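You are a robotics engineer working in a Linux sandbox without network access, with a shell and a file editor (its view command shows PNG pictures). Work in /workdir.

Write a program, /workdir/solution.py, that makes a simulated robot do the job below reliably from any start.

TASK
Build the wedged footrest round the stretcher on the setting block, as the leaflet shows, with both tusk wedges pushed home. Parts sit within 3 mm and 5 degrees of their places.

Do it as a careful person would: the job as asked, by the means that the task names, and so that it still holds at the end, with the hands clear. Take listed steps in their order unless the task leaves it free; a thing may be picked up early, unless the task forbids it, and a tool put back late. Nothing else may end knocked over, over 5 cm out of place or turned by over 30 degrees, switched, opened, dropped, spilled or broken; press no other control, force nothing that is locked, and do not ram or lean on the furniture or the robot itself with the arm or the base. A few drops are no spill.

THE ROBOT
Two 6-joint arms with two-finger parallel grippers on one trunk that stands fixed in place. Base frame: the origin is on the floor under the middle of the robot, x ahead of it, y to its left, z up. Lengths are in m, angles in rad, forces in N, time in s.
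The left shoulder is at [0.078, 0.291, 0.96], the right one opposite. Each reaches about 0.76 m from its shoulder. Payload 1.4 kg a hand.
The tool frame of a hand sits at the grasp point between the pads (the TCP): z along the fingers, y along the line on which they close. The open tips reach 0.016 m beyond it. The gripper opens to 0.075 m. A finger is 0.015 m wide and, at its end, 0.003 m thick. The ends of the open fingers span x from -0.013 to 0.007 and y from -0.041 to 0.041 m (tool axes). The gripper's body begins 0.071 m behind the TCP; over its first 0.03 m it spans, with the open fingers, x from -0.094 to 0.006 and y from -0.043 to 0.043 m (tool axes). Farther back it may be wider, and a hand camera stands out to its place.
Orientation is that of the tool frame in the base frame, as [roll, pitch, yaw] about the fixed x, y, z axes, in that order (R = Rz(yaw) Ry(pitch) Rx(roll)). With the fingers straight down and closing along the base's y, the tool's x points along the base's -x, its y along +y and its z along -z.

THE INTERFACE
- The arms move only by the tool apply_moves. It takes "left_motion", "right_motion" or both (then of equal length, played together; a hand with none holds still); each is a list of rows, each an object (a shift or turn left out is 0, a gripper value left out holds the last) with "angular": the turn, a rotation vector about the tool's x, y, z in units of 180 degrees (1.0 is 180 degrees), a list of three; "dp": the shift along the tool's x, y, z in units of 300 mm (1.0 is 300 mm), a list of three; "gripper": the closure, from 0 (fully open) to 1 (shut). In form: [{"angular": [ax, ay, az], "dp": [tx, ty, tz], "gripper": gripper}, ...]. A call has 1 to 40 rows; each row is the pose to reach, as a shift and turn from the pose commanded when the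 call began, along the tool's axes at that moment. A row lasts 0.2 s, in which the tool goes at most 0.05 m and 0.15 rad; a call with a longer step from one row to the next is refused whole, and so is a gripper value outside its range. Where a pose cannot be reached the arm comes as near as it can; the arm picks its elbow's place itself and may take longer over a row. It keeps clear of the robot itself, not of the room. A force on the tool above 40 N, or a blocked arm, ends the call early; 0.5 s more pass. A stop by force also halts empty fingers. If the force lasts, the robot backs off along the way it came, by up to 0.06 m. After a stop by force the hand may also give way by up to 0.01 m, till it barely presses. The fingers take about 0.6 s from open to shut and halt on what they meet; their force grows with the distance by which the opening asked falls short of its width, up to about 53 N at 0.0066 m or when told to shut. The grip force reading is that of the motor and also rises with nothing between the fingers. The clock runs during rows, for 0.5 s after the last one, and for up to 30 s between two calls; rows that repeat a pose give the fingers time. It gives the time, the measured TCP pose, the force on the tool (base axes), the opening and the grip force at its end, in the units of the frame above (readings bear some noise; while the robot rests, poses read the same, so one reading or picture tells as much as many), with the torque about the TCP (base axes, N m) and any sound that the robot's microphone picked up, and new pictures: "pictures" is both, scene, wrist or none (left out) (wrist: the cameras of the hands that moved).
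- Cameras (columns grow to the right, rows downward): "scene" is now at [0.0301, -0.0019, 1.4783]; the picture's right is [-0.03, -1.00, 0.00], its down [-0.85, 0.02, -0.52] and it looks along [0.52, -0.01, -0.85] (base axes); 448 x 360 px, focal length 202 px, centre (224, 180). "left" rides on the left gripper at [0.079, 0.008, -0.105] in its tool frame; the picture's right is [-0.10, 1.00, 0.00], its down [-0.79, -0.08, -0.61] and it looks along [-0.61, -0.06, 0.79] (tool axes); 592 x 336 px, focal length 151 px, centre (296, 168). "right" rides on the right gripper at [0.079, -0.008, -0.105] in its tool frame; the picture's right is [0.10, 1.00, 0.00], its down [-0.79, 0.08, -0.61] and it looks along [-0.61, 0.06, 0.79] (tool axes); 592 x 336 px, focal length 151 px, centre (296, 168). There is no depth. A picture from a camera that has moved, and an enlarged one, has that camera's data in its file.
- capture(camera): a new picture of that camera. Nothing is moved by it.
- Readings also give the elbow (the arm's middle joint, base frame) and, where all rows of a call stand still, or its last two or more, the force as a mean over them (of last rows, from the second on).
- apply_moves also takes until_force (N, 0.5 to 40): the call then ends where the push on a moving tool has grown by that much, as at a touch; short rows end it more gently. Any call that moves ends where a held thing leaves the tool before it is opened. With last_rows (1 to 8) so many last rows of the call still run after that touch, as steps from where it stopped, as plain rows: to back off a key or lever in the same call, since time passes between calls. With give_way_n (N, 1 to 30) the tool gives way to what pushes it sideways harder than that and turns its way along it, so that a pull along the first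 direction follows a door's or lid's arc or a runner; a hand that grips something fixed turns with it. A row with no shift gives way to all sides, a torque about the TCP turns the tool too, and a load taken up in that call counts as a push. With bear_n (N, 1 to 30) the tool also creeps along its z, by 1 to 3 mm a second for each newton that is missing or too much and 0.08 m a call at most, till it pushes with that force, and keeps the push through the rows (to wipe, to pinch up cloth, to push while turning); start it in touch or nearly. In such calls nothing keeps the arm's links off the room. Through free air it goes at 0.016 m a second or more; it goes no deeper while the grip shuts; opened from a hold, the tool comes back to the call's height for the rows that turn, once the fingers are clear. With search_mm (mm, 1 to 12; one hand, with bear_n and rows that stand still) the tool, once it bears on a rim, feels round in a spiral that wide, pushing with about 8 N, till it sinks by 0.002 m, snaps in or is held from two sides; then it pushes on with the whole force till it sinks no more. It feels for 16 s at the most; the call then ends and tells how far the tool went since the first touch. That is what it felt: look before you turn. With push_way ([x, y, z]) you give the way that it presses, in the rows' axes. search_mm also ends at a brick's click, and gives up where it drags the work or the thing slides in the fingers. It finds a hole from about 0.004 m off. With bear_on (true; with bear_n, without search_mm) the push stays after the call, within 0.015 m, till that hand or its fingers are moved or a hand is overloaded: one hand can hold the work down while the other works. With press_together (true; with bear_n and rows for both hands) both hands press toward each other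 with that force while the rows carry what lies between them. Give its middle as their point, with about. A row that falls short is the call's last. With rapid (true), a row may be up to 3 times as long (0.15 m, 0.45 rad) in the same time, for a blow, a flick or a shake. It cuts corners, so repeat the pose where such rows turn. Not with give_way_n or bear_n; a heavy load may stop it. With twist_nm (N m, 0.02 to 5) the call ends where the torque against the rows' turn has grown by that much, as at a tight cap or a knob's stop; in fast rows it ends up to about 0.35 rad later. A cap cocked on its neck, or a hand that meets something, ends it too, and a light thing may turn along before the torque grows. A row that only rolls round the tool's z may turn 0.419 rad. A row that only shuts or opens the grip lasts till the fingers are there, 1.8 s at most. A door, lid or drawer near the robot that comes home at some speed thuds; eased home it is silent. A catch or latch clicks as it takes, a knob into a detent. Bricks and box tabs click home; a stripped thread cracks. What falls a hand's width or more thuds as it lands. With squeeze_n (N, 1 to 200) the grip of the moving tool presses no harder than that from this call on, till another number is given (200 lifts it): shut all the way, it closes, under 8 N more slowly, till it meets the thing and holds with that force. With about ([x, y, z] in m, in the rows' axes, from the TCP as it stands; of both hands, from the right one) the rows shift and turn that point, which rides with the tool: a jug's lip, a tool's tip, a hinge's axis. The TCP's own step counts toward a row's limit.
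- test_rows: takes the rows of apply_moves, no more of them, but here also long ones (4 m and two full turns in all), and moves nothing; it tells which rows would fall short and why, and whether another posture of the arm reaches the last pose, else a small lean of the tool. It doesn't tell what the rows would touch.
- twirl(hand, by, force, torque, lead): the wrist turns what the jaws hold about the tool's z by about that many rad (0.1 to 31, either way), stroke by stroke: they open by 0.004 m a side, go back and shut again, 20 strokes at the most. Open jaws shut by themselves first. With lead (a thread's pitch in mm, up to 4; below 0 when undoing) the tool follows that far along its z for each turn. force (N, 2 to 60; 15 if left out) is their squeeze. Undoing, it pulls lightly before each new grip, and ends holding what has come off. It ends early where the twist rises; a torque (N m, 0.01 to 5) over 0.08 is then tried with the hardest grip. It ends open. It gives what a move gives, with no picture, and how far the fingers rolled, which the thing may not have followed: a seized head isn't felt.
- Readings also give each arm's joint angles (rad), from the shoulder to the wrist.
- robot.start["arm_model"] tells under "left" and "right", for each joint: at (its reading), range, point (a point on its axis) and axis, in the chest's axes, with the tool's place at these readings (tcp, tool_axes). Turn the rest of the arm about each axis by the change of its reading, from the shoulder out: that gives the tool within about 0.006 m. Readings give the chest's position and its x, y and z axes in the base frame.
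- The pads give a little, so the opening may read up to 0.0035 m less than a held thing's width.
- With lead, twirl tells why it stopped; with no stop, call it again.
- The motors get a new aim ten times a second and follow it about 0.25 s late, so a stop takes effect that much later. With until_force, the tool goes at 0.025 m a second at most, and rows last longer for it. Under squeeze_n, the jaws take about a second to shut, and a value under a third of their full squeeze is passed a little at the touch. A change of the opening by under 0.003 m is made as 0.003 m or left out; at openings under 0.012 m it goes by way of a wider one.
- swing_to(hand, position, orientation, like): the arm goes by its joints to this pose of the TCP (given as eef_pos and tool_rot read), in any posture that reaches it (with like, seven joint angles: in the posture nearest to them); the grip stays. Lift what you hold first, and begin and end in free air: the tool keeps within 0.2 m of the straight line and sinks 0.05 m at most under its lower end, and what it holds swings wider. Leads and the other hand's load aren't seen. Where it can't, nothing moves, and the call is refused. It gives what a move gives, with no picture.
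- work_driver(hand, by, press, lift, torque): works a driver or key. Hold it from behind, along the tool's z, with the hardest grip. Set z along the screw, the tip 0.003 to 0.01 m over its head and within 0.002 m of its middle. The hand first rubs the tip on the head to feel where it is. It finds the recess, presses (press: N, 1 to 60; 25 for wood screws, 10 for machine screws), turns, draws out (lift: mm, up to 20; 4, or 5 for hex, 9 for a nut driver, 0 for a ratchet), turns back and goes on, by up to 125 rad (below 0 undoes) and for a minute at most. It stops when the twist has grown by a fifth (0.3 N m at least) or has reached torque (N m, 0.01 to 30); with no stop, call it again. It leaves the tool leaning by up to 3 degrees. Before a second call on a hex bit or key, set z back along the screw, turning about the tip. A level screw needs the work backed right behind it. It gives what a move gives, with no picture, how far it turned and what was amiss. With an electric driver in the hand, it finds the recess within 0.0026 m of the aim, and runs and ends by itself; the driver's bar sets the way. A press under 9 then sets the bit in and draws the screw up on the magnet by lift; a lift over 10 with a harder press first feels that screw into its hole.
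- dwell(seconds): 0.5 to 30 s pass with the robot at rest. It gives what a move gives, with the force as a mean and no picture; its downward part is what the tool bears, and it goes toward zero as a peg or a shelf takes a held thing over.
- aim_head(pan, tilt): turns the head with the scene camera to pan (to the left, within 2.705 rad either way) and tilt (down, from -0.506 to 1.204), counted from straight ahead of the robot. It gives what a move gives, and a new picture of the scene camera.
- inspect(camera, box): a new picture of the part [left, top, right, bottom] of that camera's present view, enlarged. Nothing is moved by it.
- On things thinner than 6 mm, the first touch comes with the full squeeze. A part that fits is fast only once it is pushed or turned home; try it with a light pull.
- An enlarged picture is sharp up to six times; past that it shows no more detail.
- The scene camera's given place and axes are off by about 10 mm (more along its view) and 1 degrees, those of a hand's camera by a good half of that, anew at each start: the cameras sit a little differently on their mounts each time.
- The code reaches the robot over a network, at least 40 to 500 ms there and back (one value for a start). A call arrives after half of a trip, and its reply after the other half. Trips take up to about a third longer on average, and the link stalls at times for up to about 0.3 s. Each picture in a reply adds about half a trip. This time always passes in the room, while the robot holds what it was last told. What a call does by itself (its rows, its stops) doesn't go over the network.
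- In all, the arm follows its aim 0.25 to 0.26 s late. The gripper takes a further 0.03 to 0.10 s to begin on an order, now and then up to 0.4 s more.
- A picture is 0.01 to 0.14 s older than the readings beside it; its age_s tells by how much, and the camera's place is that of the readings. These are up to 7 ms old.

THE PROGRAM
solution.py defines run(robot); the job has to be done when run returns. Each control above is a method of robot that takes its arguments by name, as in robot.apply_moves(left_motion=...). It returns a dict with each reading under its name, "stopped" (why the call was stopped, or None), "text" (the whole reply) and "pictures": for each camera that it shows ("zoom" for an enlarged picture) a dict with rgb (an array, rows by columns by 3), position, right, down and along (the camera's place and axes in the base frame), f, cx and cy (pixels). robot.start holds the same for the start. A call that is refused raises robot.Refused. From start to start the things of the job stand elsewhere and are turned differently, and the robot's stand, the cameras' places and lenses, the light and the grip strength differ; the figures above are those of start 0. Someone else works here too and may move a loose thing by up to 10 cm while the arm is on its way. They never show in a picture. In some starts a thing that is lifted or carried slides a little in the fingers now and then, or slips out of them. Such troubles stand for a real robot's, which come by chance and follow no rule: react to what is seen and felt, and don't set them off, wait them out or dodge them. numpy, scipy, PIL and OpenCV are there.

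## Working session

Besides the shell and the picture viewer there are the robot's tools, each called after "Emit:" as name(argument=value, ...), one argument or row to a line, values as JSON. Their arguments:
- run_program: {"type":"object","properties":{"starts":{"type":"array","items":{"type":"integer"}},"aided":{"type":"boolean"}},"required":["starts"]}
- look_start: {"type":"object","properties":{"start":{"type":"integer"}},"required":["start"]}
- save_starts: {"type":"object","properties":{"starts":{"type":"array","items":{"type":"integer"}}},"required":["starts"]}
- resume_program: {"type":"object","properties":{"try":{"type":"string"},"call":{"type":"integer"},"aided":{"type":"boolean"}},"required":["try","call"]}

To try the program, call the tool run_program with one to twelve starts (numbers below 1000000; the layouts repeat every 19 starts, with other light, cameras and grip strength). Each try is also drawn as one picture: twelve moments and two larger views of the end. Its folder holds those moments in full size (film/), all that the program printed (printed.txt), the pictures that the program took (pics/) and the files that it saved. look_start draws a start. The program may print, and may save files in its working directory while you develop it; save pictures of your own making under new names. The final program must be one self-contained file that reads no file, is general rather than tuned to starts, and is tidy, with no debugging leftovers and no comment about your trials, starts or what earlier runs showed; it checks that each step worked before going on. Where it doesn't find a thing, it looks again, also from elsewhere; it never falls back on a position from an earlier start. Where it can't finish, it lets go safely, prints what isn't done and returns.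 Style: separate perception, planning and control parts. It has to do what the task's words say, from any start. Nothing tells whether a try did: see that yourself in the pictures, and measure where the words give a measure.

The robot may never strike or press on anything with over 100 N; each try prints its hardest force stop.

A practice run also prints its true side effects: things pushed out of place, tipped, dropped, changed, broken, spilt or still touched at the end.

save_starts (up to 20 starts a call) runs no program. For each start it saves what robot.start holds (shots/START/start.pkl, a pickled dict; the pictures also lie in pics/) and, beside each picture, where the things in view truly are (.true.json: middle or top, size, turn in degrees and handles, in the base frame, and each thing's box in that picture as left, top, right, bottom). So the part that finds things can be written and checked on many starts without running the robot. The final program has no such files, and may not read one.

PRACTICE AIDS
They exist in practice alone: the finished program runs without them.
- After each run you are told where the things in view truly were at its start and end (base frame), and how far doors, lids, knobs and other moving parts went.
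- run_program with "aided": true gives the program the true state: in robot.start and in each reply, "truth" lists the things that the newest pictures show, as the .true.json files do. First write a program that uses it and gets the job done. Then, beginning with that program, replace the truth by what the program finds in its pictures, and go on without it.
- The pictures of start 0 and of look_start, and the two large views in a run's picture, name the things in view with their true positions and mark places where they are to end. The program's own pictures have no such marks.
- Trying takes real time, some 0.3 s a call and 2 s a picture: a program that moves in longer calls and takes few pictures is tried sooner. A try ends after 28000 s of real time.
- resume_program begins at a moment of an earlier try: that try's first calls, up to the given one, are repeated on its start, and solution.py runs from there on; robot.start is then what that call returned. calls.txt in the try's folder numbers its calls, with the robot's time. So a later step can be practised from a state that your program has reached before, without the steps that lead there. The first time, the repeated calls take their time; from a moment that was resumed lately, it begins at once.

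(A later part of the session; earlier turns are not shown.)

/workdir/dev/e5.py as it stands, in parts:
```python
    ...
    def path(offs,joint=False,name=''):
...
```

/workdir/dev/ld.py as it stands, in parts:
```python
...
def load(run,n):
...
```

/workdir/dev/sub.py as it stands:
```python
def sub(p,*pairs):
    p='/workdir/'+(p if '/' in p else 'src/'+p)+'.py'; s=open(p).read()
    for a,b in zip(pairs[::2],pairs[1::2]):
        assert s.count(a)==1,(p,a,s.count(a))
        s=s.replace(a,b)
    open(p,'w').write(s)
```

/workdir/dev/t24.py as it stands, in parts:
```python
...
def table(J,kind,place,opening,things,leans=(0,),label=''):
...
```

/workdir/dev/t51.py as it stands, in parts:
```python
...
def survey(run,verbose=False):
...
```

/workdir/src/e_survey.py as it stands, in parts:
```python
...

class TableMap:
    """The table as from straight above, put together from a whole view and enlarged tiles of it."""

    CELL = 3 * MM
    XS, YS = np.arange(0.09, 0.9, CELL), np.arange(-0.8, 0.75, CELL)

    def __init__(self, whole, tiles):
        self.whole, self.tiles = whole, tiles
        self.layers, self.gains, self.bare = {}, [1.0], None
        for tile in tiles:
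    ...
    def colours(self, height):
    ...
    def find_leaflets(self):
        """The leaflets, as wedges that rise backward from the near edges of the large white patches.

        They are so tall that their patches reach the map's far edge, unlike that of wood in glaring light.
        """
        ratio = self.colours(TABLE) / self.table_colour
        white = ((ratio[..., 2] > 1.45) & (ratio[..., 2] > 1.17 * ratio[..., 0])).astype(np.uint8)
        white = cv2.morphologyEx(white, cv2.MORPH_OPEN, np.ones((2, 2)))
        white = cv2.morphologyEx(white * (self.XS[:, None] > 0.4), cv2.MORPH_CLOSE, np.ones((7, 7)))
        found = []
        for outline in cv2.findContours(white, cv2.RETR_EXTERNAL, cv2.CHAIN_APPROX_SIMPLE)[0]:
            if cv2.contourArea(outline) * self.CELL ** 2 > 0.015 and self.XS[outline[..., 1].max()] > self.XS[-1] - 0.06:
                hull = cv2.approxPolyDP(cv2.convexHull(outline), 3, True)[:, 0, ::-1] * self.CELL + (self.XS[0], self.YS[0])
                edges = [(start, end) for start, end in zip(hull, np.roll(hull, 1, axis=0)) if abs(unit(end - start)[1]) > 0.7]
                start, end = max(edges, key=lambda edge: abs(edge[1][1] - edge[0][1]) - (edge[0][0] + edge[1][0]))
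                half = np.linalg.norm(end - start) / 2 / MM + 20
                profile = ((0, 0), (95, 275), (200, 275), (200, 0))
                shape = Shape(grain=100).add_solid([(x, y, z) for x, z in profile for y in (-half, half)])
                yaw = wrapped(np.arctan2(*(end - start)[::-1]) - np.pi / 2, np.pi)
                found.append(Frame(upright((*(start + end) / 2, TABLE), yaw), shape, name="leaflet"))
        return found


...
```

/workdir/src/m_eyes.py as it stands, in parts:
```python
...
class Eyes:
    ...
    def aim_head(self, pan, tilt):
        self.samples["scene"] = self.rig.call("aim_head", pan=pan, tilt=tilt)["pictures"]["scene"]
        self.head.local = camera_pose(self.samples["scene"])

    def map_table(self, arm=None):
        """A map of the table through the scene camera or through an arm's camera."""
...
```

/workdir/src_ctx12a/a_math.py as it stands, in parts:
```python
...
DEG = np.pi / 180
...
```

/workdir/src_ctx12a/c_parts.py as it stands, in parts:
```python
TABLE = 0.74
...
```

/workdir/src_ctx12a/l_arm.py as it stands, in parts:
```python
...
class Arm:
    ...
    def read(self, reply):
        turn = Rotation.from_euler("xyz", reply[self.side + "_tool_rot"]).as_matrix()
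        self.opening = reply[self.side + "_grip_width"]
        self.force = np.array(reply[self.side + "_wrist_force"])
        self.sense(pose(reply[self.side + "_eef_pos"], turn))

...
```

```bash
cd /workdir; cat src/m_eyes.py
```

```text
# ======================================================================================
# Perception: looking at the bench
# ======================================================================================

def corners_of(*things):
    return np.vstack([apply(thing.world, thing.shape.box_corners()) for thing in things])


class Bench:
    """The things on the table, as far as they are known. Fitted parts ride on the stretcher."""

    def __init__(self):
        self.stretcher, self.holder = Part(STRETCHER, NOWHERE), Part(HOLDER, NOWHERE)
        self.parts = [self.stretcher, self.holder, *(Part(kind, NOWHERE) for kind in (LEG, RAIL, TREAD) * 2),
                      *(Part(PEG, place, self.holder) for place in IN_HOLDER[PEG]),
                      *(Part(WEDGE, place, self.holder) for place in IN_HOLDER[WEDGE][:2])]
        self.block = Frame(np.eye(4), BLOCK, self.stretcher)
        self.leaflets, self.table, self.holder_home = [], None, None

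    def missing(self):
        return [part for part in self.parts if part.parent is None and part.local[2, 3] < 0]

    def free_sockets(self, part):
        """The places in the peg holder in which this peg or wedge can stand."""
        taken = [other.local[0, 3] for other in self.parts if other.parent is self.holder and other is not part]
        return [place for place in IN_HOLDER.get(part.kind.proper, ())
                if all(abs(place[0, 3] - along) > 15 * MM for along in taken)]

    def homes(self, part):
        """The frames of the sockets and seats in which the part might stand."""
        seats = [seat for seat in SEATS if seat[0] is part.kind.proper and self.occupant(seat) in (None, part)]
        return [*(Frame(place, parent=self.holder) for place in self.free_sockets(part)),
                *(Frame(place_of(*seat), parent=self.stretcher) for seat in seats)]

    def enter(self, part):
        """Note how a part rests that has just been found: in a socket or a seat, on the table, or tumbled."""
        flat = upright((*part.world[:2, 3], part.kind.lies_at), yaw_of(part.world))
        home = next((home for home in self.homes(part) if part.is_near(home.world, 4 * MM)), None)
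        part.doubted, part.tumbled = False, False
        if part.kind is part.kind.proper and (home or (self.is_engaged(part) and part.world[2, 2] > 0.99)):
            part.attach(home.parent if home else self.stretcher)
        elif part.kind is HOLDER or part.is_near(flat, 3.5 * MM):
            part.local, part.tumbled = flat, part.kind not in (HOLDER, LEG, RAIL, TREAD)
        else:
            part.tumbled = True

    def loose(self, kind):
        return [part for part in self.parts if part.kind is kind and not part.rides_on(self.stretcher)]

    def fitted(self, kind):
        return [part for part in self.parts if part.kind is kind and part.parent is self.stretcher]

    def with_riders(self, base):
        return [part for part in self.parts if part.rides_on(base)]

    def things(self):
        return [*self.parts, self.block, *self.leaflets]

    def misfit(self, part, place):
        """How far the part is off a place given in the stretcher's axes: the distance and the angle."""
        local = inverse(self.stretcher.world) @ part.world
        steps = np.array([difference(local @ symmetry, place) for symmetry in part.kind.symmetries])
        if part.kind is PEG:
            return np.linalg.norm(steps[0, :3]), np.arccos(min(1, abs(local[2, 2])))
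        return np.linalg.norm(steps[0, :3]), np.linalg.norm(steps[:, 3:], axis=1).min()

    def occupant(self, seat):
        """The part that is in this seat, well or badly, or None."""
        place = place_of(*seat)
        return next((part for part in self.parts if part.kind is seat[0]
                     and np.all(np.abs(apply(inverse(self.stretcher.world @ place), part.world[:3, 3]))
                                < np.array([52 if part.kind is LEG else 15, 12, 35]) * MM)), None)

    def height_in(self, seat):
        """How far the part in this seat stands over its place."""
        return self.stray_of(seat, place_of(*seat)[:3, 3])[2]

    def is_done(self, seat):
        part = self.occupant(seat)
        if part is None or part.parent is not self.stretcher:
            return False
        sunk = min(self.height_in(seat), 0) if part.kind is WEDGE else 0
        distance, angle = self.misfit(part, shifted(place_of(*seat), sunk * Z))
        return distance < 2.5 * MM and angle < 5 * DEG

    def is_engaged(self, part):
        """Whether the part is some way down in a seat."""
        return any(self.occupant(seat) is part and self.height_in(seat) < part.kind.gates[-1] - 5 * MM for seat in SEATS)

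    def open_seats(self, kind=None):
        return [seat for seat in SEATS if kind in (None, seat[0]) and not self.is_done(seat)]

    def stray_of(self, seat, point):
        """How far a point of the part in this seat is from where it belongs, in the stretcher's axes."""
        place, part = place_of(*seat), self.occupant(seat)
        if part is None:
            raise Trouble(f"a {seat[0].name} has left its place")
        local = inverse(self.stretcher.world) @ part.world
        local = max(local @ part.kind.symmetries, key=lambda local: np.trace(inverse(place) @ local))
        return apply(local @ inverse(place), point) - point

    def entry(self, seat, height):
        """The step from a part's place to where it best meets the parts that take it, as these really stand."""
        kind, end, side = seat
        if kind is WEDGE:
            gap = end * self.stray_of((LEG, end, 0), np.array([end * 110, 0, 10]) * MM)[0]
            return np.r_[end * (gap + 4.2 * MM * np.clip(height / kind.gates[0], 0, 1)) / 2, np.zeros(5)]
        ends = [end] if end else SIGNS
        across, up = {PEG: (35, 61), RAIL: (52.5, 61), TREAD: (35, 79)}[kind]
        strays = np.array([self.stray_of((PEG, at, side) if kind is TREAD else (LEG, at, 0),
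                                         np.array([at * 100, side * across, up]) * MM) for at in ends])
        return np.r_[strays[:, :2].mean(axis=0), 0, 0, 0, (strays[0, 1] - strays[-1, 1]) / 0.2]


class Eyes:
    """Takes pictures and corrects, by them, where the hands and the parts are thought to be."""

    SURE, FEW = 0.8, 8

    def __init__(self, rig, bench):
        self.rig, self.bench = rig, bench
        self.samples = dict(rig.robot.start["pictures"])
        self.head = Frame(camera_pose(self.samples["scene"]))

    def enlarge(self, name, centre, zoom):
        """A picture of the named camera, enlarged round a pixel of its whole view."""
        whole = np.array(self.samples[name]["rgb"].shape[1::-1])
        size = np.round(whole / np.clip(zoom, 1, 6))
        corner = np.round(np.clip(np.array(centre) - size / 2, 0, whole - size))
        box = [int(value) for value in (*corner, *(corner + size))]
        return self.rig.call("inspect", camera=name, box=box)["pictures"]["zoom"]

    def view_of(self, arm, points, border=12):
        """A view that holds the points, through the arm's camera or, with no arm, the scene camera."""
        name, camera = ("scene", self.head) if arm is None else (arm.side, arm.camera)
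        whole = View(self.samples[name], camera)
        pixels = np.clip(whole.project(points)[0], 0, whole.size)
        zoom = (whole.size / (np.ptp(pixels, axis=0) + 2 * border)).min()
        return self.view_at(arm, (pixels.min(axis=0) + pixels.max(axis=0)) / 2, zoom)

    def view_at(self, arm, centre, zoom):
        screens = [frame for other in self.rig.arms for frame in (other.grip_parts() if other is arm else other.all_parts())]
        if arm is None:
            return View(self.enlarge("scene", centre, zoom), self.head, screens)
        return View(self.enlarge(arm.side, centre, zoom), arm.camera, [*screens, self.rig.trunk])

    def calibrate(self, arm):
        """Find how the hand's camera sits, from the open fingers."""
        view = View(self.enlarge(arm.side, (296, 200), 2), arm.camera)
        Fit([view], arm.fingers.values(), {arm.camera: spread(6, 0.6)}).explore([arm.camera]).refine()

    def aim_head(self, pan, tilt):
        self.samples["scene"] = self.rig.call("aim_head", pan=pan, tilt=tilt)["pictures"]["scene"]
        self.head.local = camera_pose(self.samples["scene"])

    def map_table(self, arm=None):
        """A map of the table through the scene camera or through an arm's camera."""
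        if arm is None:
            tiles = [self.view_of(None, np.array(list(itertools.product(xs, (y, y + 0.33), (TABLE, 0.8)))), 3)
                     for xs in ((0.15, 0.46), (0.46, 0.8)) for y in (-0.66, -0.33, 0, 0.33)]
        else:
            tiles = [self.view_at(arm, centre, 2) for centre in itertools.product((148, 444), (84, 252))]
        return TableMap(self.kept(self.view_at(arm, (0, 0), 1)), [self.kept(tile) for tile in tiles])

    def kept(self, view):
        """The view, made fit for use after the arms have moved on."""
        view.screens = [Frame(screen.world, screen.shape) for screen in view.screens]
        view.camera = self.head if view.camera is self.head else Frame(view.camera.world)
        return view

    def level_head(self, table):
        """All parts lie flat on the table, which tells the scene camera's true height and tilt."""
        unknowns = {part: spread((15, 15, 0), (0, 0, 1.5)) for part in self.bench.parts if part.parent is None}
        for _ in range(3):
            Fit(table.tiles, self.bench.parts, {**unknowns, self.head: spread((4, 4, 12), (1, 1, 0.4))}).refine((6, 4, 3))
            self.review(table, unknowns)
        return TableMap(table.whole, table.tiles)

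    def review(self, table, parts):
        """Seek each part, with its riders, near its place on the map; returns those that don't show there."""
        missing = []
        for part in parts:
            fit = Fit(table.tiles, self.bench.with_riders(part), {part: self.spread_of(part, 3)}, self.bench.things())
            share, points = fit.explore([part], 600).refine((5, 3)).support()
            if share < self.SURE and points >= self.FEW:
                fit.undo()
                missing.append(part)
        return missing

    def along_block(self, parts):
        """Where the parts are along the block, by the scene camera alone, which has not moved since the start."""
        block = self.bench.block.world
        things = [thing for part in parts for thing in self.bench.with_riders(part)]
        unknowns = {part: spread((3, 1.5, 0.5), 0.4, (part.local @ inverse(part.world) @ block)[:3, :3]) for part in parts}
        fit = Fit([self.view_of(None, corners_of(*things), 4)], things, unknowns, self.bench.things())
        for part in parts:
            fit.explore([part])
        fit.refine()
        places = np.array([apply(inverse(block), part.world[:3, 3])[0] for part in parts])
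        fit.undo()
        return places

    def spread_of(self, part, loose=1.0):
        """How far the part may be from where it is thought to be."""
        if part.tumbled:
            return any_way(part, 1.5 * loose)
        if part.kind is STRETCHER:
            return spread((1.5 * loose, loose ** 0.5, 0), (0, 0, 0.5 * loose ** 0.5), part.world[:3, :3])
        if part.parent is None:
            return loose * spread((1.5, 1.5, 0), (0, 0, 0.7 * (part.kind is not PEG)))
        if isinstance(part.parent, Part):
            turns = (1.5, 1.5, 0) if part.kind is PEG else 1.5 if part.kind is WEDGE else 0.4
            return np.hstack([spread(0.6 * np.array([loose ** 0.5, loose ** 0.5, loose]), 0), spread(0, turns) * loose ** 0.7])
        shifts, turns = (0.8 * loose, 0.3, 0.8 * loose), (0.6, 1.0 * loose, 0.4 * (part.kind is not PEG))
        return spread(shifts, turns, about=-part.local[:3, 3])

    def look(self, arm, focus, close=(), doubts=None, slack=1.0, scene=False):
        """Look through the arm's camera at the focus points, and closer at each set of close points.

        doubts tells for some parts how many times looser than usual their places are. If they don't show
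        there, they are sought farther off. Returns those of them that are not found, and other parts on the
        table that are plainly gone; None if the views don't match and no part is to blame.
        """
        doubts = {**({arm.held: 1} if arm.held else {}), **(doubts or {})}
        columns, ties = arm.expect(slack)
        unsure = np.linalg.norm(columns[:3]) > 4 * MM
        views = [self.view_of(arm, focus, 300 if unsure else 25)] + [self.view_of(None, focus, 6) for _ in range(scene)]
        parts = [part for part in self.bench.parts
                 if part in doubts or any(len(view.edges_of(part, [], 20)) > 2 for view in views)]
        fixed = {arm.hand: columns, **({self.head: spread(2, 0.1)} if scene else {})}
        fit = self.match(views, fixed, parts, doubts)
        if close:
            views += [self.view_of(arm, points) for points in close]
            fit.refine()

        def weak(least):
            return [part for part in doubts if fit.support(part)[0] < least and fit.support(part)[1] >= self.FEW]

        def better(cameras, doubts, judged):
            state = fit.state
            fit.undo()
            other = self.match(views, cameras, parts, doubts)
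            if sum(other.merit(part) - fit.merit(part) - 0.08 * fit.support(part)[1] / len(judged) for part in judged) > 3:
                return other
            fit.set(state)
            return fit

        if fit.support()[0] < self.SURE:
            fit = better({**fixed, arm.hand: 2.5 * columns}, doubts, [None])
            fixed = {frame: fit.unknowns[frame] for frame in fixed}
        if not scene and arm.held in weak(0.9):
            fit.undo()
            return self.look(arm, focus, close, doubts, slack=slack, scene=True)
        if fit.support()[0] < 0.94:
            fit.hop(arm.hand)
        for widening, enough in ((1.6, 0.95), (3, 0.92), (8, 0.87), (20, self.SURE)):
            if weak(enough):
                fit = better(fixed, {**doubts, **{part: widening * doubts[part] for part in weak(enough)}}, doubts)
        lost = weak(self.SURE - 0.1) + [part for part in parts if part.parent is None and part not in doubts
                                        and fit.support(part)[0] < 0.45 and fit.support(part)[1] > 40]
        if fit.support()[0] < 0.6:
            fit.undo()
            return lost or None
        if scene:
            self.head.local = fit.starts[self.head]
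        arm.learn(fit, ties if slack <= 1 and fit.unknowns[arm.hand] is columns and not lost else None)
        return lost

    def match(self, views, cameras, parts, doubts):
        """Fit the cameras' carriers and the parts to the views."""
        unknowns = {**cameras, **{part: self.spread_of(part, doubts.get(part, 1)) for part in parts}}
        fit = Fit(views, parts, unknowns, self.bench.things())
        fit.explore(list(cameras)[:1] + [part for part in doubts if part.parent is None and doubts[part] < 5])
        for part in doubts:
            if doubts[part] > 1 and (part.parent is not None or doubts[part] >= 5):
                fit.explore([part])
        return fit.refine()
```

```bash
cd /workdir; cat /tmp/o1.txt /tmp/o2.txt; cat dev/t51.py; cat > dev/t54.py <<'E'
exec(open('/workdir/dev/t51.py').read().split("if __name__")[0])
import functools,pickle; loadlog=functools.lru_cache(1)(loadlog); dec0=dec
GAINS=dict(n=(1,1,1),b=(1.2,1.2,1.2),w=(1.25,1.17,1.08),c=(1.05,1.12,1.22),d=(0.6,0.6,0.6))
os.makedirs('/tmp/lf',exist_ok=True)
for run in sys.argv[2:]:
  for g in sys.argv[1]:
    def dec(p):
        p=dec0(p); p['rgb']=np.clip(p['rgb']*np.array(GAINS[g]),0,255).astype(np.uint8); return p
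    J=survey(run); J.eyes.aim_head(0,1.05); table=J.eyes.map_table()
    pickle.dump((table.colours(TABLE).astype(np.float16),table.table_colour.astype(np.float16)),open(f'/tmp/lf/{run}_{g}.pkl','wb'))
E
ls runs | tail -30
```

```text
036_start156 n [  2. -20.] [] [(738, -664, 1, 157), (734, -106, 8, 236)] 74s
036_start156 b [  2. -20.] [] [(738, -664, 1, 157), (696, -49, -3, 178)] 66s
036_start156 w [  1. -20.] ['missing leg'] [(738, -664, 1, 157), (684, -47, -8, 177)] 71s
036_start151 n [-8.  2.] [] [(585, -679, 0, 142), (540, -206, 0, 227)] 52s
036_start151 b [-8.  2.] [] [(583, -679, -1, 142), (540, -206, 0, 227)] 61s
036_start151 w [-8.  2.] ['missing leg'] [(583, -679, -1, 142), (524, -126, -7, 149)] 62s
036_start154 n [ 8. 14.] ['missing tread'] [(619, -628, 0, 193), (600, 82, 12, 229)] 67s
036_start154 b [ 7. 14.] ['missing tread'] [(619, -628, 0, 193), (586, 101, 10, 207)] 67s
034_start131 n [-4.  4.] [] [(753, -635, 1, 185), (753, -92, 8, 229)] 47s
034_start131 b [-4.  4.] [] [(753, -635, 1, 185), (753, -92, 8, 229)] 38s
034_start131 w [-4.  4.] [] [(753, -635, 1, 185), (753, -92, 8, 229)] 43s
034_start136 n [0. 6.] [] [(722, -179, 8, 217)] 49s
034_start136 b [0. 7.] ['missing leg', 'missing tread'] [(669, -167, 22, 249)] 78s
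034_start136 w [0. 7.] ['missing leg', 'missing tread'] [(669, -167, 22, 249)] 81s
034_start145 n [-16.  -8.] [] [(732, -694, 0, 126), (738, -127, -3, 229)] 45s
034_start145 b [-16.  -8.] [] [(732, -694, 0, 126), (738, -127, -3, 229)] 42s
034_start145 w [-16.  -8.] [] [(732, -694, 0, 126), (738, -127, -3, 229)] 47s
035_start142 n [9. 2.] [] [(657, -184, 5, 229)] 47s
"""replay the first survey of runs: t51.py runs..."""
exec(open('/workdir/dev/ld.py').read())
import os; os.chdir('/tmp')
def survey(run,verbose=False):
    L=loadlog(run); st=dict(L[0]['r']); st['pictures']={k:dec(p) for k,p in st['pictures'].items()}
    _G['rec']=F=Fake(st); J=Job(F); b=J.bench
    k=next(i for i,l in enumerate(L) if l['name']=='aim_head')
    for a in J.rig.arms: a.read(L[k]['r'])
    J.eyes.samples['scene']=dec(L[k]['r']['pictures']['scene']); J.eyes.head.local=camera_pose(J.eyes.samples['scene'])
    it=iter(L[k+1:]); J.eyes.enlarge=lambda *a:dec(next(it)['r']['pictures']['zoom']); J.eyes.aim_head=lambda *a:None
    J.truth=[t for l in L[k:k+10] for t in l['r'].get('truth',[])]
    return J
if __name__=='__main__':
  for run in sys.argv[1:]:
    J=survey(run); b=J.bench; table=J.eyes.map_table(); b.leaflets=table.find_leaflets(); part=b.stretcher
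    for place in likely_places([table],part.kind,pose(part.kind.lies_at*Z),b.leaflets,6,False):
        part.local=place
        fit=Fit(table.tiles,[part,b.block],{part:spread((5,5,3),(0.5,0.5,0.35/np.ptp(part.shape.skin)),place[:3,:3])},b.leaflets)
        print(np.round(place[:3,3]*1e3),np.round(fit.explore([part],600).refine((5,3)).support(),2),np.round(part.local[:3,3]*1e3),np.round(fit.support(b.block),2))
031_start136
031_start147
031_start150
031_start152
032_start128
033_start136
034_start128
034_start131
034_start133
034_start135
034_start136
034_start145
034_start150
034_start155
035_start137
035_start138
035_start139
035_start140
035_start141
035_start142
035_start143
035_start144
036_start146
036_start148
036_start149
036_start151
036_start153
036_start154
036_start156
036_start157
```

```bash
cd /workdir; time python3 dev/t54.py nbw 036_start156 036_start151 036_start154 034_start136 034_start131 035_start142 035_start137 035_start140 036_start149 2>&1 | tail -3; cat > dev/t55.py <<'E'
import pickle,numpy as np,cv2,sys
rows=[]
for k in sys.argv[1:]:
    c,t=[a.astype(np.float32) for a in pickle.load(open(f'/tmp/lf/{k}.pkl','rb'))]
    ratio=c/t
    white = ((ratio[..., 2] > 1.45) & (ratio[..., 2] > 1.17 * ratio[..., 0])).astype(np.uint8)
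    rows.append(np.hstack([np.clip(c[...,::-1]-5,0,255),np.repeat(255*white[...,None],3,2)])[::-1,::-1].astype(np.uint8)[:170])
cv2.imwrite('/workdir/v/a.png',np.vstack(rows))
E
python3 dev/t55.py 036_start156_n 036_start156_w 036_start151_w 034_start136_n 034_start136_b
```

```text
[0] map None
[0] map None
[0] map None
real	0m40.898s
user	0m58.209s
sys	0m2.108s
```

View /workdir/v/a.png

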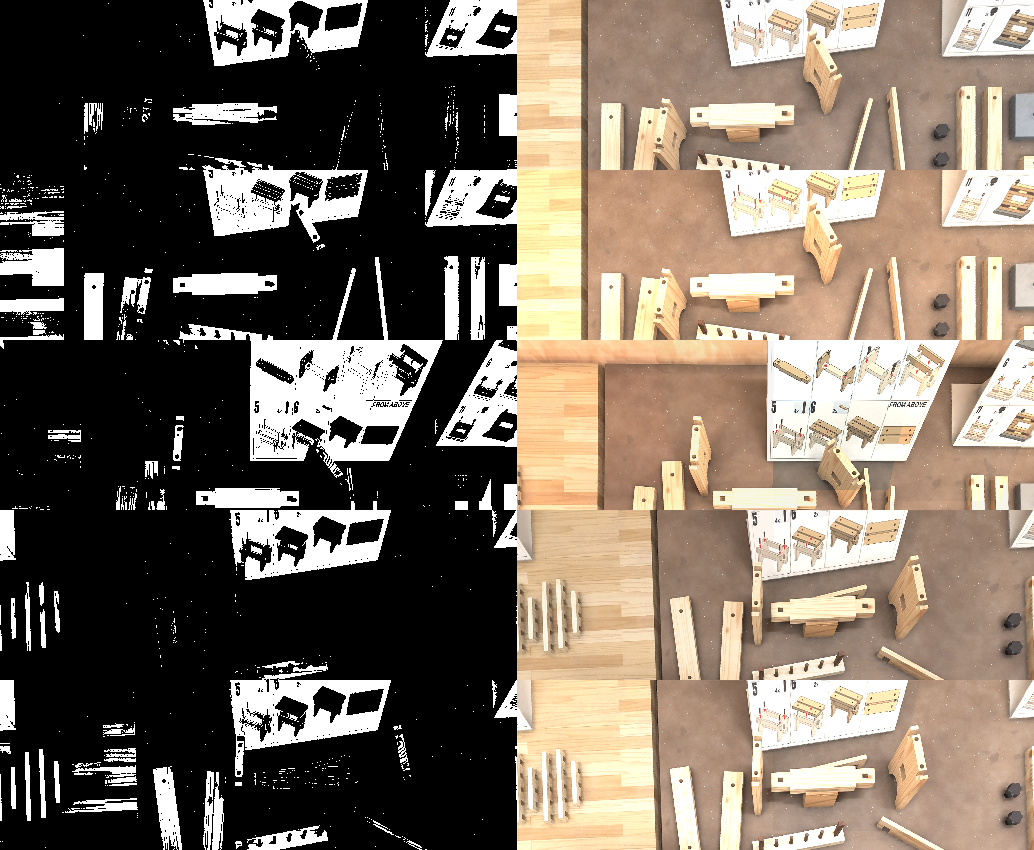

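```bash
cd /workdir; python3 dev/t54.py nbwd 035_start138 035_start139 035_start141 035_start143 035_start144 036_start146 036_start148 036_start153 036_start157 034_start128 034_start133 034_start135 034_start145 034_start150 034_start155 >/dev/null 2>&1
python3 - <<'E'
exec(open('dev/sub.py').read())
sub('e_survey','''        white = cv2.morphologyEx(white * (self.XS[:, None] > 0.4), cv2.MORPH_CLOSE, np.ones((7, 7)))
''','''        white = cv2.morphologyEx(white * (self.XS[:, None] > 0.4), cv2.MORPH_CLOSE, np.ones((7, 7)))
        white = cv2.fillPoly(white, cv2.findContours(white, cv2.RETR_EXTERNAL, cv2.CHAIN_APPROX_SIMPLE)[0], 1)
        white = cv2.morphologyEx(white, cv2.MORPH_OPEN, np.ones((7, 9)))
''')
E
cat > dev/t56.py <<'E'
import pickle,glob,sys,os
def mk(d):
    G={}; exec(''.join(open(f'/workdir/{d}/{f}.py').read() for f in open('/workdir/dev/order.txt').read().split()),G); return G
import numpy as np
A,B=mk('src_ctx13a'),mk('src')
for f in sorted(glob.glob('/tmp/lf/*.pkl')):
    c,t=[a.astype(np.float32) for a in pickle.load(open(f,'rb'))]; out=[]
    for G in (A,B):
        m=G['TableMap'].__new__(G['TableMap']); m.layers={G['TABLE']:c}; m.table_colour=t
        out.append([(round(l.local[0,3]*1e3),round(l.local[1,3]*1e3),round(G['yaw_of'](l.local)/G['DEG']),round(l.shape.high[1]*1e3)) for l in m.find_leaflets()])
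    same=len(out[0])==len(out[1]) and (not out[0] or np.abs(np.array(out[0])-out[1]).max()<7)
    if not same or f.endswith('_n.pkl'): print(os.path.basename(f)[4:-4],out[0],'' if same else out[1])
E
mkdir -p src_ctx13a; cp src/*.py src_ctx13a/; python3 - <<'E'
s=open('/workdir/src_ctx13a/e_survey.py').read()
s=s.replace('''        white = cv2.fillPoly(white, cv2.findContours(white, cv2.RETR_EXTERNAL, cv2.CHAIN_APPROX_SIMPLE)[0], 1)
        white = cv2.morphologyEx(white, cv2.MORPH_OPEN, np.ones((7, 9)))
''','')
open('/workdir/src_ctx13a/e_survey.py','w').write(s)
E
python3 dev/t56.py
```

```text
start128_n [(771, -702, 2, 118), (717, -167, -4, 228)] 
start131_b [(753, -635, 1, 185), (753, -92, 8, 229)] [(753, -638, 1, 182), (735, 20, 7, 115)]
start131_n [(753, -635, 1, 185), (753, -92, 8, 229)] [(753, -638, 1, 182), (735, 20, 7, 115)]
start133_b [(748, -698, 1, 122), (708, -137, -19, 207)] [(748, -702, 1, 118), (728, -124, -13, 185)]
start133_n [(748, -698, 1, 122), (729, -169, -11, 232)] 
start133_w [(748, -698, 1, 122), (708, -137, -19, 207)] [(748, -702, 1, 118), (723, -125, -15, 187)]
start135_d [(616, -608, 10, 96), (586, 82, 12, 226)] [(626, -624, 14, 114), (590, 84, 11, 227)]
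start135_n [(603, -584, 0, 158), (586, 82, 12, 226)] [(603, -581, 0, 149), (590, 84, 11, 227)]
start135_w [(603, -564, 0, 138), (586, 82, 12, 226)] [(615, -632, 9, 99), (590, 84, 11, 227)]
start136_b [(669, -167, 22, 249)] [(722, -166, 8, 230)]
start136_n [(722, -179, 8, 217)] 
start136_w [(669, -167, 22, 249)] [(722, -166, 8, 230)]
start145_b [(732, -694, 0, 126), (738, -127, -3, 229)] [(732, -683, 0, 110), (738, -127, -3, 229)]
start145_d [(732, -694, 0, 126), (738, -127, -3, 229)] [(732, -683, 0, 110), (738, -127, -3, 229)]
start145_n [(732, -694, 0, 126), (738, -127, -3, 229)] [(732, -683, 0, 110), (738, -127, -3, 229)]
start145_w [(732, -694, 0, 126), (738, -127, -3, 229)] [(732, -683, 0, 110), (738, -127, -3, 229)]
start150_n [(748, -643, -1, 178), (753, -104, 8, 232)] 
start155_n [(723, -205, 7, 218)] 
start155_w [(708, -192, 11, 232)] [(724, -203, 6, 219)]
start137_b [(723, -66, 6, 230), (710, -635, 1, 185)] [(723, -66, 6, 230), (706, -637, 1, 160)]
start137_n [(723, -66, 6, 230), (708, -635, -2, 185)] 
start138_b [(648, -664, -1, 157), (564, -10, -38, 241)] [(648, -667, -1, 154), (636, 8, -23, 195)]
start138_n [(648, -664, -1, 157), (626, -31, -21, 234)] 
start138_w [(648, -664, -1, 157), (566, -8, -38, 244)] [(648, -667, -1, 154), (635, 8, -23, 194)]
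start139_b [(582, -701, -2, 119), (574, -68, 13, 226)] [(582, -698, -2, 107), (576, -68, 13, 226)]
start139_d [(582, -701, -2, 119), (574, -68, 13, 226)] [(582, -700, -2, 106), (576, -68, 13, 226)]
start139_n [(582, -701, -2, 119), (574, -68, 13, 226)] [(582, -698, -2, 107), (576, -68, 13, 226)]
start139_w [(582, -701, -2, 119), (574, -68, 13, 226)] [(582, -698, -2, 107), (576, -68, 13, 226)]
start140_n [(717, -698, 0, 122), (681, -179, -4, 231)] 
start141_n [(696, -696, 0, 124), (687, -23, -10, 230)] 
start142_n [(657, -184, 5, 229)] 
start143_b [(648, -665, 0, 155), (594, -73, -3, 223)] [(648, -668, 0, 152), (600, -22, -3, 175)]
start143_d [(648, -665, 0, 155), (594, -73, -3, 223)] [(648, -668, 0, 152), (598, -23, -3, 173)]
start143_n [(648, -665, 0, 155), (594, -73, -3, 223)] [(648, -668, 0, 152), (598, -23, -3, 173)]
start143_w [(648, -665, 0, 155), (568, -38, -13, 192)] [(648, -668, 0, 152), (594, -73, -3, 223)]
start144_n [(704, -655, -1, 166), (699, -5, -11, 234)] 
start146_b [(710, -582, 1, 118), (654, -29, 4, 228)] [(798, -688, 27, 119), (653, 34, 4, 164)]
start146_d [(710, -643, 1, 178), (654, -29, 4, 228)] [(710, -647, 1, 173), (653, 34, 4, 164)]
start146_n [(710, -643, 1, 178), (654, -29, 4, 228)] [(710, -647, 1, 173), (653, 34, 4, 164)]
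start146_w [(710, -643, 1, 178), (654, -29, 4, 228)] [(710, -647, 1, 173), (653, 34, 4, 164)]
start148_n [(665, -722, 1, 98), (612, -304, 6, 233)] 
start149_n [(663, -101, -2, 230)] 
start151_b [(583, -679, -1, 142), (540, -206, 0, 227)] [(585, -650, 0, 104), (540, -206, 0, 227)]
start151_n [(585, -679, 0, 142), (540, -206, 0, 227)] [(585, -650, 0, 104), (540, -206, 0, 227)]
start151_w [(583, -679, -1, 142), (524, -126, -7, 149)] [(585, -650, 0, 104), (532, -126, -3, 148)]
start153_b [(656, -670, -1, 151), (574, -64, -18, 227)] [(656, -674, -1, 146), (600, -44, -14, 206)]
start153_d [(656, -670, -1, 151), (606, -76, -10, 235)] [(656, -674, -1, 146), (618, -20, -10, 178)]
start153_n [(656, -670, -1, 151), (606, -76, -10, 235)] [(656, -674, -1, 146), (618, -20, -10, 178)]
start153_w [(656, -670, -1, 151), (574, -64, -18, 227)] [(656, -674, -1, 146), (596, -57, -14, 220)]
start154_b [(619, -628, 0, 193), (586, 101, 10, 207)] [(619, -631, 1, 190), (603, 83, 12, 230)]
start154_n [(619, -628, 0, 193), (600, 82, 12, 229)] 
start154_w [(619, -628, 0, 193), (522, 104, -10, 204)] [(619, -631, 1, 190), (603, 83, 12, 230)]
start156_b [(738, -664, 1, 157), (696, -49, -3, 178)] [(738, -667, 1, 154), (714, -41, 3, 170)]
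start156_n [(738, -664, 1, 157), (734, -106, 8, 236)] 
start156_w [(738, -664, 1, 157), (684, -47, -8, 177)] [(738, -667, 1, 154), (714, -41, 3, 170)]
start157_b [(642, -659, 0, 161), (607, -36, -19, 225)] [(642, -662, 0, 158), (610, -23, -20, 211)]
start157_d [(642, -659, 0, 161), (607, -36, -19, 225)] [(642, -662, 0, 158), (610, -23, -20, 211)]
start157_n [(642, -659, 0, 161), (607, -36, -19, 225)] [(642, -662, 0, 158), (610, -23, -20, 211)]
start157_w [(642, -659, 0, 161), (607, -36, -19, 225)] [(642, -662, 0, 158), (610, -23, -20, 211)]
```

```bash
cd /workdir; cp src_ctx13a/e_survey.py src/e_survey.py; python3 - <<'E'
exec(open('dev/sub.py').read())
sub('e_survey','''        for outline in cv2.findContours(white, cv2.RETR_EXTERNAL, cv2.CHAIN_APPROX_SIMPLE)[0]:
            if cv2.contourArea(outline) * self.CELL ** 2 > 0.015 and self.XS[outline[..., 1].max()] > self.XS[-1] - 0.06:
                hull = cv2.approxPolyDP(cv2.convexHull(outline), 3, True)[:, 0, ::-1] * self.CELL + (self.XS[0], self.YS[0])
''','''        for outline in cv2.findContours(white, cv2.RETR_EXTERNAL, cv2.CHAIN_APPROX_NONE)[0]:
            if cv2.contourArea(outline) * self.CELL ** 2 > 0.015 and self.XS[outline[..., 1].max()] > self.XS[-1] - 0.06:
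                hull = cv2.approxPolyDP(cv2.convexHull(without_spurs(outline)), 3, True)
                hull = hull[:, 0, ::-1] * self.CELL + (self.XS[0], self.YS[0])
''','''class TableMap:
''','''def without_spurs(outline):
    """An outline on the map without what stands out in front of its straight near edge."""
    columns, rows = outline[:, 0].T
    front = np.array([np.flatnonzero(columns == column)[np.argmin(rows[columns == column])] for column in np.unique(columns)])
    depths = rows - np.tan(np.arange(-30, 31) * DEG)[:, None] * columns
    votes = np.maximum(2 - np.abs(depths[:, front, None] - depths[:, None, front]), 0).sum(axis=2)
    slope, point = np.unravel_index(np.argmax(votes), votes.shape)
    return outline[depths[slope] > depths[slope, front[point]] - 2]


class TableMap:
''')
E
python3 dev/t56.py
```

```text
start128_n [(771, -702, 2, 118), (717, -167, -4, 228)] 
start131_n [(753, -635, 1, 185), (753, -92, 8, 229)] 
start133_b [(748, -698, 1, 122), (708, -137, -19, 207)] [(748, -698, 1, 122), (729, -169, -11, 232)]
start133_n [(748, -698, 1, 122), (729, -169, -11, 232)] 
start133_w [(748, -698, 1, 122), (708, -137, -19, 207)] [(748, -698, 1, 122), (729, -169, -11, 232)]
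start135_d [(616, -608, 10, 96), (586, 82, 12, 226)] [(700, -646, -4, 175), (586, 82, 12, 226)]
start135_n [(603, -584, 0, 158), (586, 82, 12, 226)] [(609, -608, 2, 182), (586, 82, 12, 226)]
start136_b [(669, -167, 22, 249)] [(716, -166, 9, 231)]
start136_n [(722, -179, 8, 217)] 
start136_w [(669, -167, 22, 249)] [(716, -166, 9, 231)]
start145_n [(732, -694, 0, 126), (738, -127, -3, 229)] 
start150_n [(748, -643, -1, 178), (753, -104, 8, 232)] 
start155_n [(723, -205, 7, 218)] 
start155_w [(708, -192, 11, 232)] [(720, -190, 7, 233)]
start137_n [(723, -66, 6, 230), (708, -635, -2, 185)] 
start138_b [(648, -664, -1, 157), (564, -10, -38, 241)] [(648, -664, -1, 157), (627, -31, -21, 234)]
start138_n [(648, -664, -1, 157), (626, -31, -21, 234)] 
start138_w [(648, -664, -1, 157), (566, -8, -38, 244)] [(648, -664, -1, 157), (626, -31, -21, 234)]
start139_n [(582, -701, -2, 119), (574, -68, 13, 226)] 
start140_n [(717, -698, 0, 122), (681, -179, -4, 231)] 
start141_n [(696, -696, 0, 124), (687, -23, -10, 230)] 
start142_n [(657, -184, 5, 229)] 
start143_n [(648, -665, 0, 155), (594, -73, -3, 223)] 
start143_w [(648, -665, 0, 155), (568, -38, -13, 192)] [(648, -665, 0, 155), (594, -73, -3, 223)]
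start144_n [(704, -655, -1, 166), (699, -5, -11, 234)] 
start146_n [(710, -643, 1, 178), (654, -29, 4, 228)] 
start148_n [(665, -722, 1, 98), (612, -304, 6, 233)] 
start149_n [(663, -101, -2, 230)] 
start151_n [(585, -679, 0, 142), (540, -206, 0, 227)] 
start151_w [(583, -679, -1, 142), (524, -126, -7, 149)] [(583, -679, -1, 142), (540, -206, 0, 227)]
start153_b [(656, -670, -1, 151), (574, -64, -18, 227)] [(656, -670, -1, 151), (606, -76, -10, 235)]
start153_n [(656, -670, -1, 151), (606, -76, -10, 235)] 
start153_w [(656, -670, -1, 151), (574, -64, -18, 227)] [(656, -670, -1, 151), (606, -76, -10, 235)]
start154_b [(619, -628, 0, 193), (586, 101, 10, 207)] [(619, -628, 0, 193), (600, 82, 12, 229)]
start154_n [(619, -628, 0, 193), (600, 82, 12, 229)] 
start154_w [(619, -628, 0, 193), (522, 104, -10, 204)] [(619, -628, 0, 193), (600, 82, 12, 229)]
start156_b [(738, -664, 1, 157), (696, -49, -3, 178)] [(738, -664, 1, 157), (734, -106, 8, 236)]
start156_n [(738, -664, 1, 157), (734, -106, 8, 236)] 
start156_w [(738, -664, 1, 157), (684, -47, -8, 177)] [(738, -664, 1, 157), (734, -106, 8, 236)]
start157_n [(642, -659, 0, 161), (607, -36, -19, 225)] 
```

```bash
cd /workdir; cat src/l_arm.py
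```

```text
# ======================================================================================
# Control: the soft arms
# ======================================================================================

FULL_OPENING = 75 * MM
POINTING_DOWN = np.diag([-1.0, 1.0, -1.0])
FREE, LEVEL, HELD = np.ones(6), np.array([1, 1, 0, 1, 1, 1]), np.zeros(6)


def hand_turn(yaw, tilt):
    """Fingers down and closing across the yaw; a positive tilt lowers the camera's side of the hand."""
    return rotation(yaw * Z) @ rotation(-tilt * Y) @ POINTING_DOWN


class Trouble(Exception):
    """A step did not go as planned."""


class NoWay(Trouble):
    """A step can't be planned within the margins."""


class Arm:
    """An arm's readings, its command, and where its hand truly is.

    The readings are off in a way that the pictures reveal bit by bit. The state that describes it holds
    six joint offsets, a shift and a lean of the arm's foot, and a shift and a turn of the tool.
    """

    STATE_MEAN = np.r_[np.zeros(6), 7 * MM, 0, -2 * MM, np.zeros(8)]
    STATE_SPREAD = np.r_[np.array([1.0, 1.2, 1.2, 2.0, 1.6, 3.5]) * DEG, np.array([12, 11, 4]) * MM,
                         np.array([0.3, 0.5]) * DEG, np.array([1.5, 1.0, 2.0]) * MM, np.full(3, 0.4 * DEG)]
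    SAG = np.array([0, 1.1, 0.5, 3.3, 7.5, 0]) * DEG
    STIFFNESS = np.array([80, 80, 80, 14, 12, 12])
    SHAKE = np.array([9, 16, -13, 14, 12, 10]) * 1e-3
    HAND_MIDDLE = np.array([-0.035, 0, -0.09, 1])

    def __init__(self, start, side):
        self.side, self.sign = side, 1 if side == "left" else -1
        self.chain = Chain(start, side)
        self.state, self.covariance = self.STATE_MEAN.copy(), np.diag(self.STATE_SPREAD ** 2)
        self.given_mount = inverse(self.chain.start_tool) @ camera_pose(start["pictures"][side])
        self.hand = Frame(np.eye(4), PALM)
        self.camera = Frame(self.given_mount, CAMERA, self.hand)
        self.fingers = {sign: Frame(np.eye(4), shape, self.hand) for sign, shape in FINGERS.items()}
        self.links = [Frame(np.eye(4), shape) for shape in (UPPER_ARM, FOREARM, WRIST)]
        self.rest, self.rest_place, self.lag = np.zeros(6), np.zeros(3), np.zeros(6)
        self.held, self.origin = None, None
        self.read(start)
        self.command, self.anchored = self.reading, False

    def read(self, reply):
        turn = Rotation.from_euler("xyz", reply[self.side + "_tool_rot"]).as_matrix()
        self.opening = reply[self.side + "_grip_width"]
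        self.force = np.array(reply[self.side + "_wrist_force"])
        self.sense(pose(reply[self.side + "_eef_pos"], turn))

    def sense(self, reading):
        self.reading, self.angles = reading, self.chain.solve(reading)[0]
        frames = self.frames(self.angles)
        if np.linalg.norm(frames[6, :3, 3] - self.rest_place) > 0.08:
            self.rest = np.zeros(6)
        self.hand.local = stepped(frames[6], self.rest)
        for link, frame in zip(self.links, frames[1:]):
            link.local = frame
        for sign, finger in self.fingers.items():
            finger.local = pose(sign * self.opening / 2 * Y)

    @contextlib.contextmanager
    def imagined(self, angles):
        kept = self.reading, self.rest
        self.sense(self.chain.tool(angles))
        yield
        self.rest = kept[1]
        self.sense(kept[0])

    def grip_parts(self):
        return [self.hand, *self.fingers.values()]

    def all_parts(self):
        return [*self.grip_parts(), self.camera, *self.links]

    def sag(self, angles):
        points, axes, tool = self.chain.joint_axes(angles)
        return -self.SAG * np.cross(axes, (tool @ self.HAND_MIDDLE)[..., None, :3] - points)[..., 2]

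    def errors(self, state):
        """What the state does to the arm's foot and to its tool."""
        foot = turned_about(np.eye(4), self.chain.base[:3, 3], np.r_[state[9:11], 0])
        return shifted(foot, state[6:9]), stepped(np.eye(4), state[11:])

    def frames(self, angles, state=None):
        """Where the joints and the tool truly are when the angles are read so."""
        state = self.state if state is None else state
        foot, tool = self.errors(state)
        frames = foot @ self.chain.frames(angles + state[:6] + self.sag(angles))
        frames[..., 6, :, :] = frames[..., 6, :, :] @ tool
        return frames

    def angles_for(self, tools):
        """The angles to be read when the tool truly is at these poses, and their room."""
        foot, tool = self.errors(self.state)
        true_angles, room = self.chain.solve(inverse(foot) @ tools @ inverse(tool))
        angles = true_angles - self.state[:6]
        for _ in range(2):
            angles = true_angles - self.state[:6] - self.sag(angles)
        return angles, np.minimum(self.chain.room(angles), np.where(room < 0, room, 1))

    def expect(self, slack):
        """Put the hand where the state says; returns its spread and how that ties in with the state."""
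        self.hand.local, self.rest = self.frames(self.angles)[6], np.zeros(6)
        gain = np.array([difference(self.frames(self.angles, self.state + 1e-4 * way)[6], self.hand.local)
                         for way in np.eye(len(self.state))]).T / 1e-4
        play = slack * spread(0.7, 0.16, about=-0.08 * self.hand.local[:3, 2])
        columns = np.linalg.cholesky(gain @ self.covariance @ gain.T + play @ play.T)
        return columns, np.linalg.solve(columns, gain @ self.covariance).T

    def learn(self, fit, ties):
        """Take over what a fit found out about the hand's place."""
        part, seen = fit.part_of(self.hand), self.hand.local
        if ties is not None:
            self.state = self.state + ties @ fit.state[part]
            self.covariance = self.covariance - ties @ (np.eye(6) - fit.covariance[part, part]) @ ties.T
            self.covariance += np.diag((0.015 * self.STATE_SPREAD) ** 2)
        self.rest, self.rest_place = difference(seen, self.frames(self.angles)[6]), seen[:3, 3]

    def aim(self, tool, force=np.zeros(3)):
        """The command that brings the tool truly to this pose, while what it holds pushes with the force."""
        angles = self.angles_for(stepped(tool, -self.rest))[0]
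        lever = tool[:3, :3] @ (self.held.local[:3, 3] if self.held else 16 * MM * Z)
        force = force + (self.held.kind.weight * Z if self.held else 0)
        angles = angles + self.chain.jacobian(angles).T @ np.r_[force, np.cross(lever, force)] / self.STIFFNESS
        return self.within_reach(stepped(self.chain.tool(angles), self.lag))

    def within_reach(self, command):
        low, high = self.chain.ranges.T
        return self.chain.tool(np.clip(self.chain.solve(command)[0], low + 0.02, high - 0.02))

    def miss(self, tool):
        """How far sideways the fingertips, or the lower corners of what they hold, are from their aim."""
        points = apply(self.held.local, self.held.shape.box_corners()[::2]) if self.held else np.array([16 * MM * Z])
        return np.linalg.norm((apply(tool, points) - apply(self.hand.world, points))[:, :2], axis=1).max()


class Rig:
    """The link to the robot. Poses handed to it are true ones unless they are called commands."""

    ROWS, FADE, STRETCHED = 40, 5, 1.0

    def __init__(self, robot):
        self.robot = robot
        self.arms, self.trunk = [Arm(robot.start, side) for side in ("left", "right")], Frame(np.eye(4), TRUNK)

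    def other(self, arm):
        return self.arms[arm is self.arms[0]]

    def call(self, name, **arguments):
        try:
            reply = getattr(self.robot, name)(**arguments)
        except self.robot.Refused as refusal:
            raise Trouble(f"{name} was refused: {refusal}") from refusal
        if "left_eef_pos" in reply:
            for arm in self.arms:
                arm.read(reply)
        return reply

    def anchor(self, arm):
        """Make the command known exactly, by giving it once as a whole pose."""
        arm.command = arm.within_reach(arm.command)
        like = np.zeros(7)
        like[Chain.READINGS] = (arm.chain.solve(arm.command)[0] - arm.chain.zeros) * arm.chain.signs
        self.call("swing_to", hand=arm.side, position=arm.command[:3, 3].tolist(), like=like.tolist(),
                  orientation=Rotation.from_matrix(arm.command[:3, :3]).as_euler("xyz").tolist())
        arm.anchored = True

    def play(self, commands, opening=None, **options):
        """Run the arms through their lists of commands, one to a row."""
        count = max(map(len, commands.values()))
        for first in range(0, count, self.ROWS):
            motions = {}
            for arm, way in commands.items():
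                way = (list(way) + [way[-1]] * count)[first:min(first + self.ROWS, count)]
                steps = inverse(arm.command) @ np.array(way)
                motions[arm.side + "_motion"] = [
                    {"dp": (step[:3, 3] / 0.3).tolist(), "angular": (rotation_vector(step[:3, :3]) / np.pi).tolist(),
                     **({} if opening is None else {"gripper": float(np.clip(1 - opening / FULL_OPENING, 0, 1))})}
                    for step in steps]
            reply = self.call("apply_moves", **motions, **options)
            short = "out of reach" in reply["text"]
            for arm, way in commands.items():
                arm.command = way[min(first + self.ROWS, len(way)) - 1]
                if reply["stopped"] or short:
                    arm.command, arm.anchored = arm.reading, False
            if reply["stopped"] or short:
                raise Trouble(reply["stopped"] or "the arm fell short of its aim")

    def calm(self, arms):
        """Wait till the arms have stopped swinging."""
        for _ in range(5):
            before = [arm.reading[:3, 3] for arm in arms]
            self.call("dwell", seconds=0.5)
            if np.abs(np.array([arm.reading[:3, 3] for arm in arms]) - before).max() < 0.5 * MM:
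                break

    def set_opening(self, arms, opening):
        self.play({arm: [arm.command] * 2 for arm in arms}, opening)

    def glide(self, commands, stride, shake=0.0):
        """Straight to the commands, by stride (m) a row at most.

        A shake of the joints, which dies away at the end, keeps their friction from bending the way.
        """
        steps = [difference(command, arm.command) for arm, command in commands.items()]
        count = int(max(max(np.linalg.norm(step[:3]) / stride, np.linalg.norm(step[3:]) / min(0.1, 6 * stride))
                        for step in steps)) + 1
        sizes = np.r_[np.ones(count), np.linspace(1, 0.3, self.FADE), 0] if shake else np.zeros(count + 1)
        offsets = np.outer(shake * sizes * (-1) ** np.arange(len(sizes)), Arm.SHAKE)
        ways = {arm: between(arm.command, command, count) + [command] * (len(sizes) - count)
                for arm, command in commands.items()}
        elbows = [arm.angles[2] for arm in commands]
        self.play({arm: arm.chain.tool(arm.chain.solve(np.array(way))[0] + offsets) for arm, way in ways.items()})
        if min(elbows + [arm.angles[2] for arm in commands]) < self.STRETCHED:
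            self.calm(commands)

    def move(self, tools, stride=8 * MM, free=FREE, forces=None, shake=0.0):
        """Straight to the tool poses. Along the free axes, what an arm falls short is made up for next time."""
        self.glide({arm: arm.aim(tool, *([forces[arm]] if forces else [])) for arm, tool in tools.items()}, stride, shake)
        limit = np.r_[np.full(3, 15 * MM), np.full(3, 3 * DEG)]
        for arm, tool in tools.items():
            arm.lag = np.clip(arm.lag + 0.6 * free * difference(tool, arm.hand.world), -limit, limit)

    def travel(self, routes, opening=None):
        """Through lists of joint angles, starting and ending gently."""
        commands = {}
        for arm, route in routes.items():
            if not arm.anchored:
                with contextlib.suppress(Trouble):
                    self.anchor(arm)
            corners = [arm.chain.solve(arm.command)[0], *route]
            fine = np.vstack([np.linspace(start, end, 30) for start, end in zip(corners, corners[1:])])
            tools = arm.chain.tool(fine)
            steps = np.array([difference(end, start) for start, end in zip(tools, tools[1:])])
            pace = np.max([np.linalg.norm(steps[:, :3], axis=1) / 0.044, np.linalg.norm(steps[:, 3:], axis=1) / 0.135,
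                           np.abs(np.diff(fine[:, 2])) / 0.12], axis=0)
            rows = np.r_[0, np.cumsum(pace + 1e-6)] * (1.0 if arm.held is None else 1.4)
            count = int(rows[-1]) + 3
            speeds = np.minimum(np.minimum(np.arange(count), np.arange(count)[::-1]) + 1, 3)
            marks = np.cumsum(speeds) / speeds.sum() * rows[-1]
            commands[arm] = list(arm.chain.tool(np.array([np.interp(marks, rows, joint) for joint in fine.T]).T))
            arm.lag = np.zeros(6)
        self.play(commands, opening)
        self.calm(routes)
```

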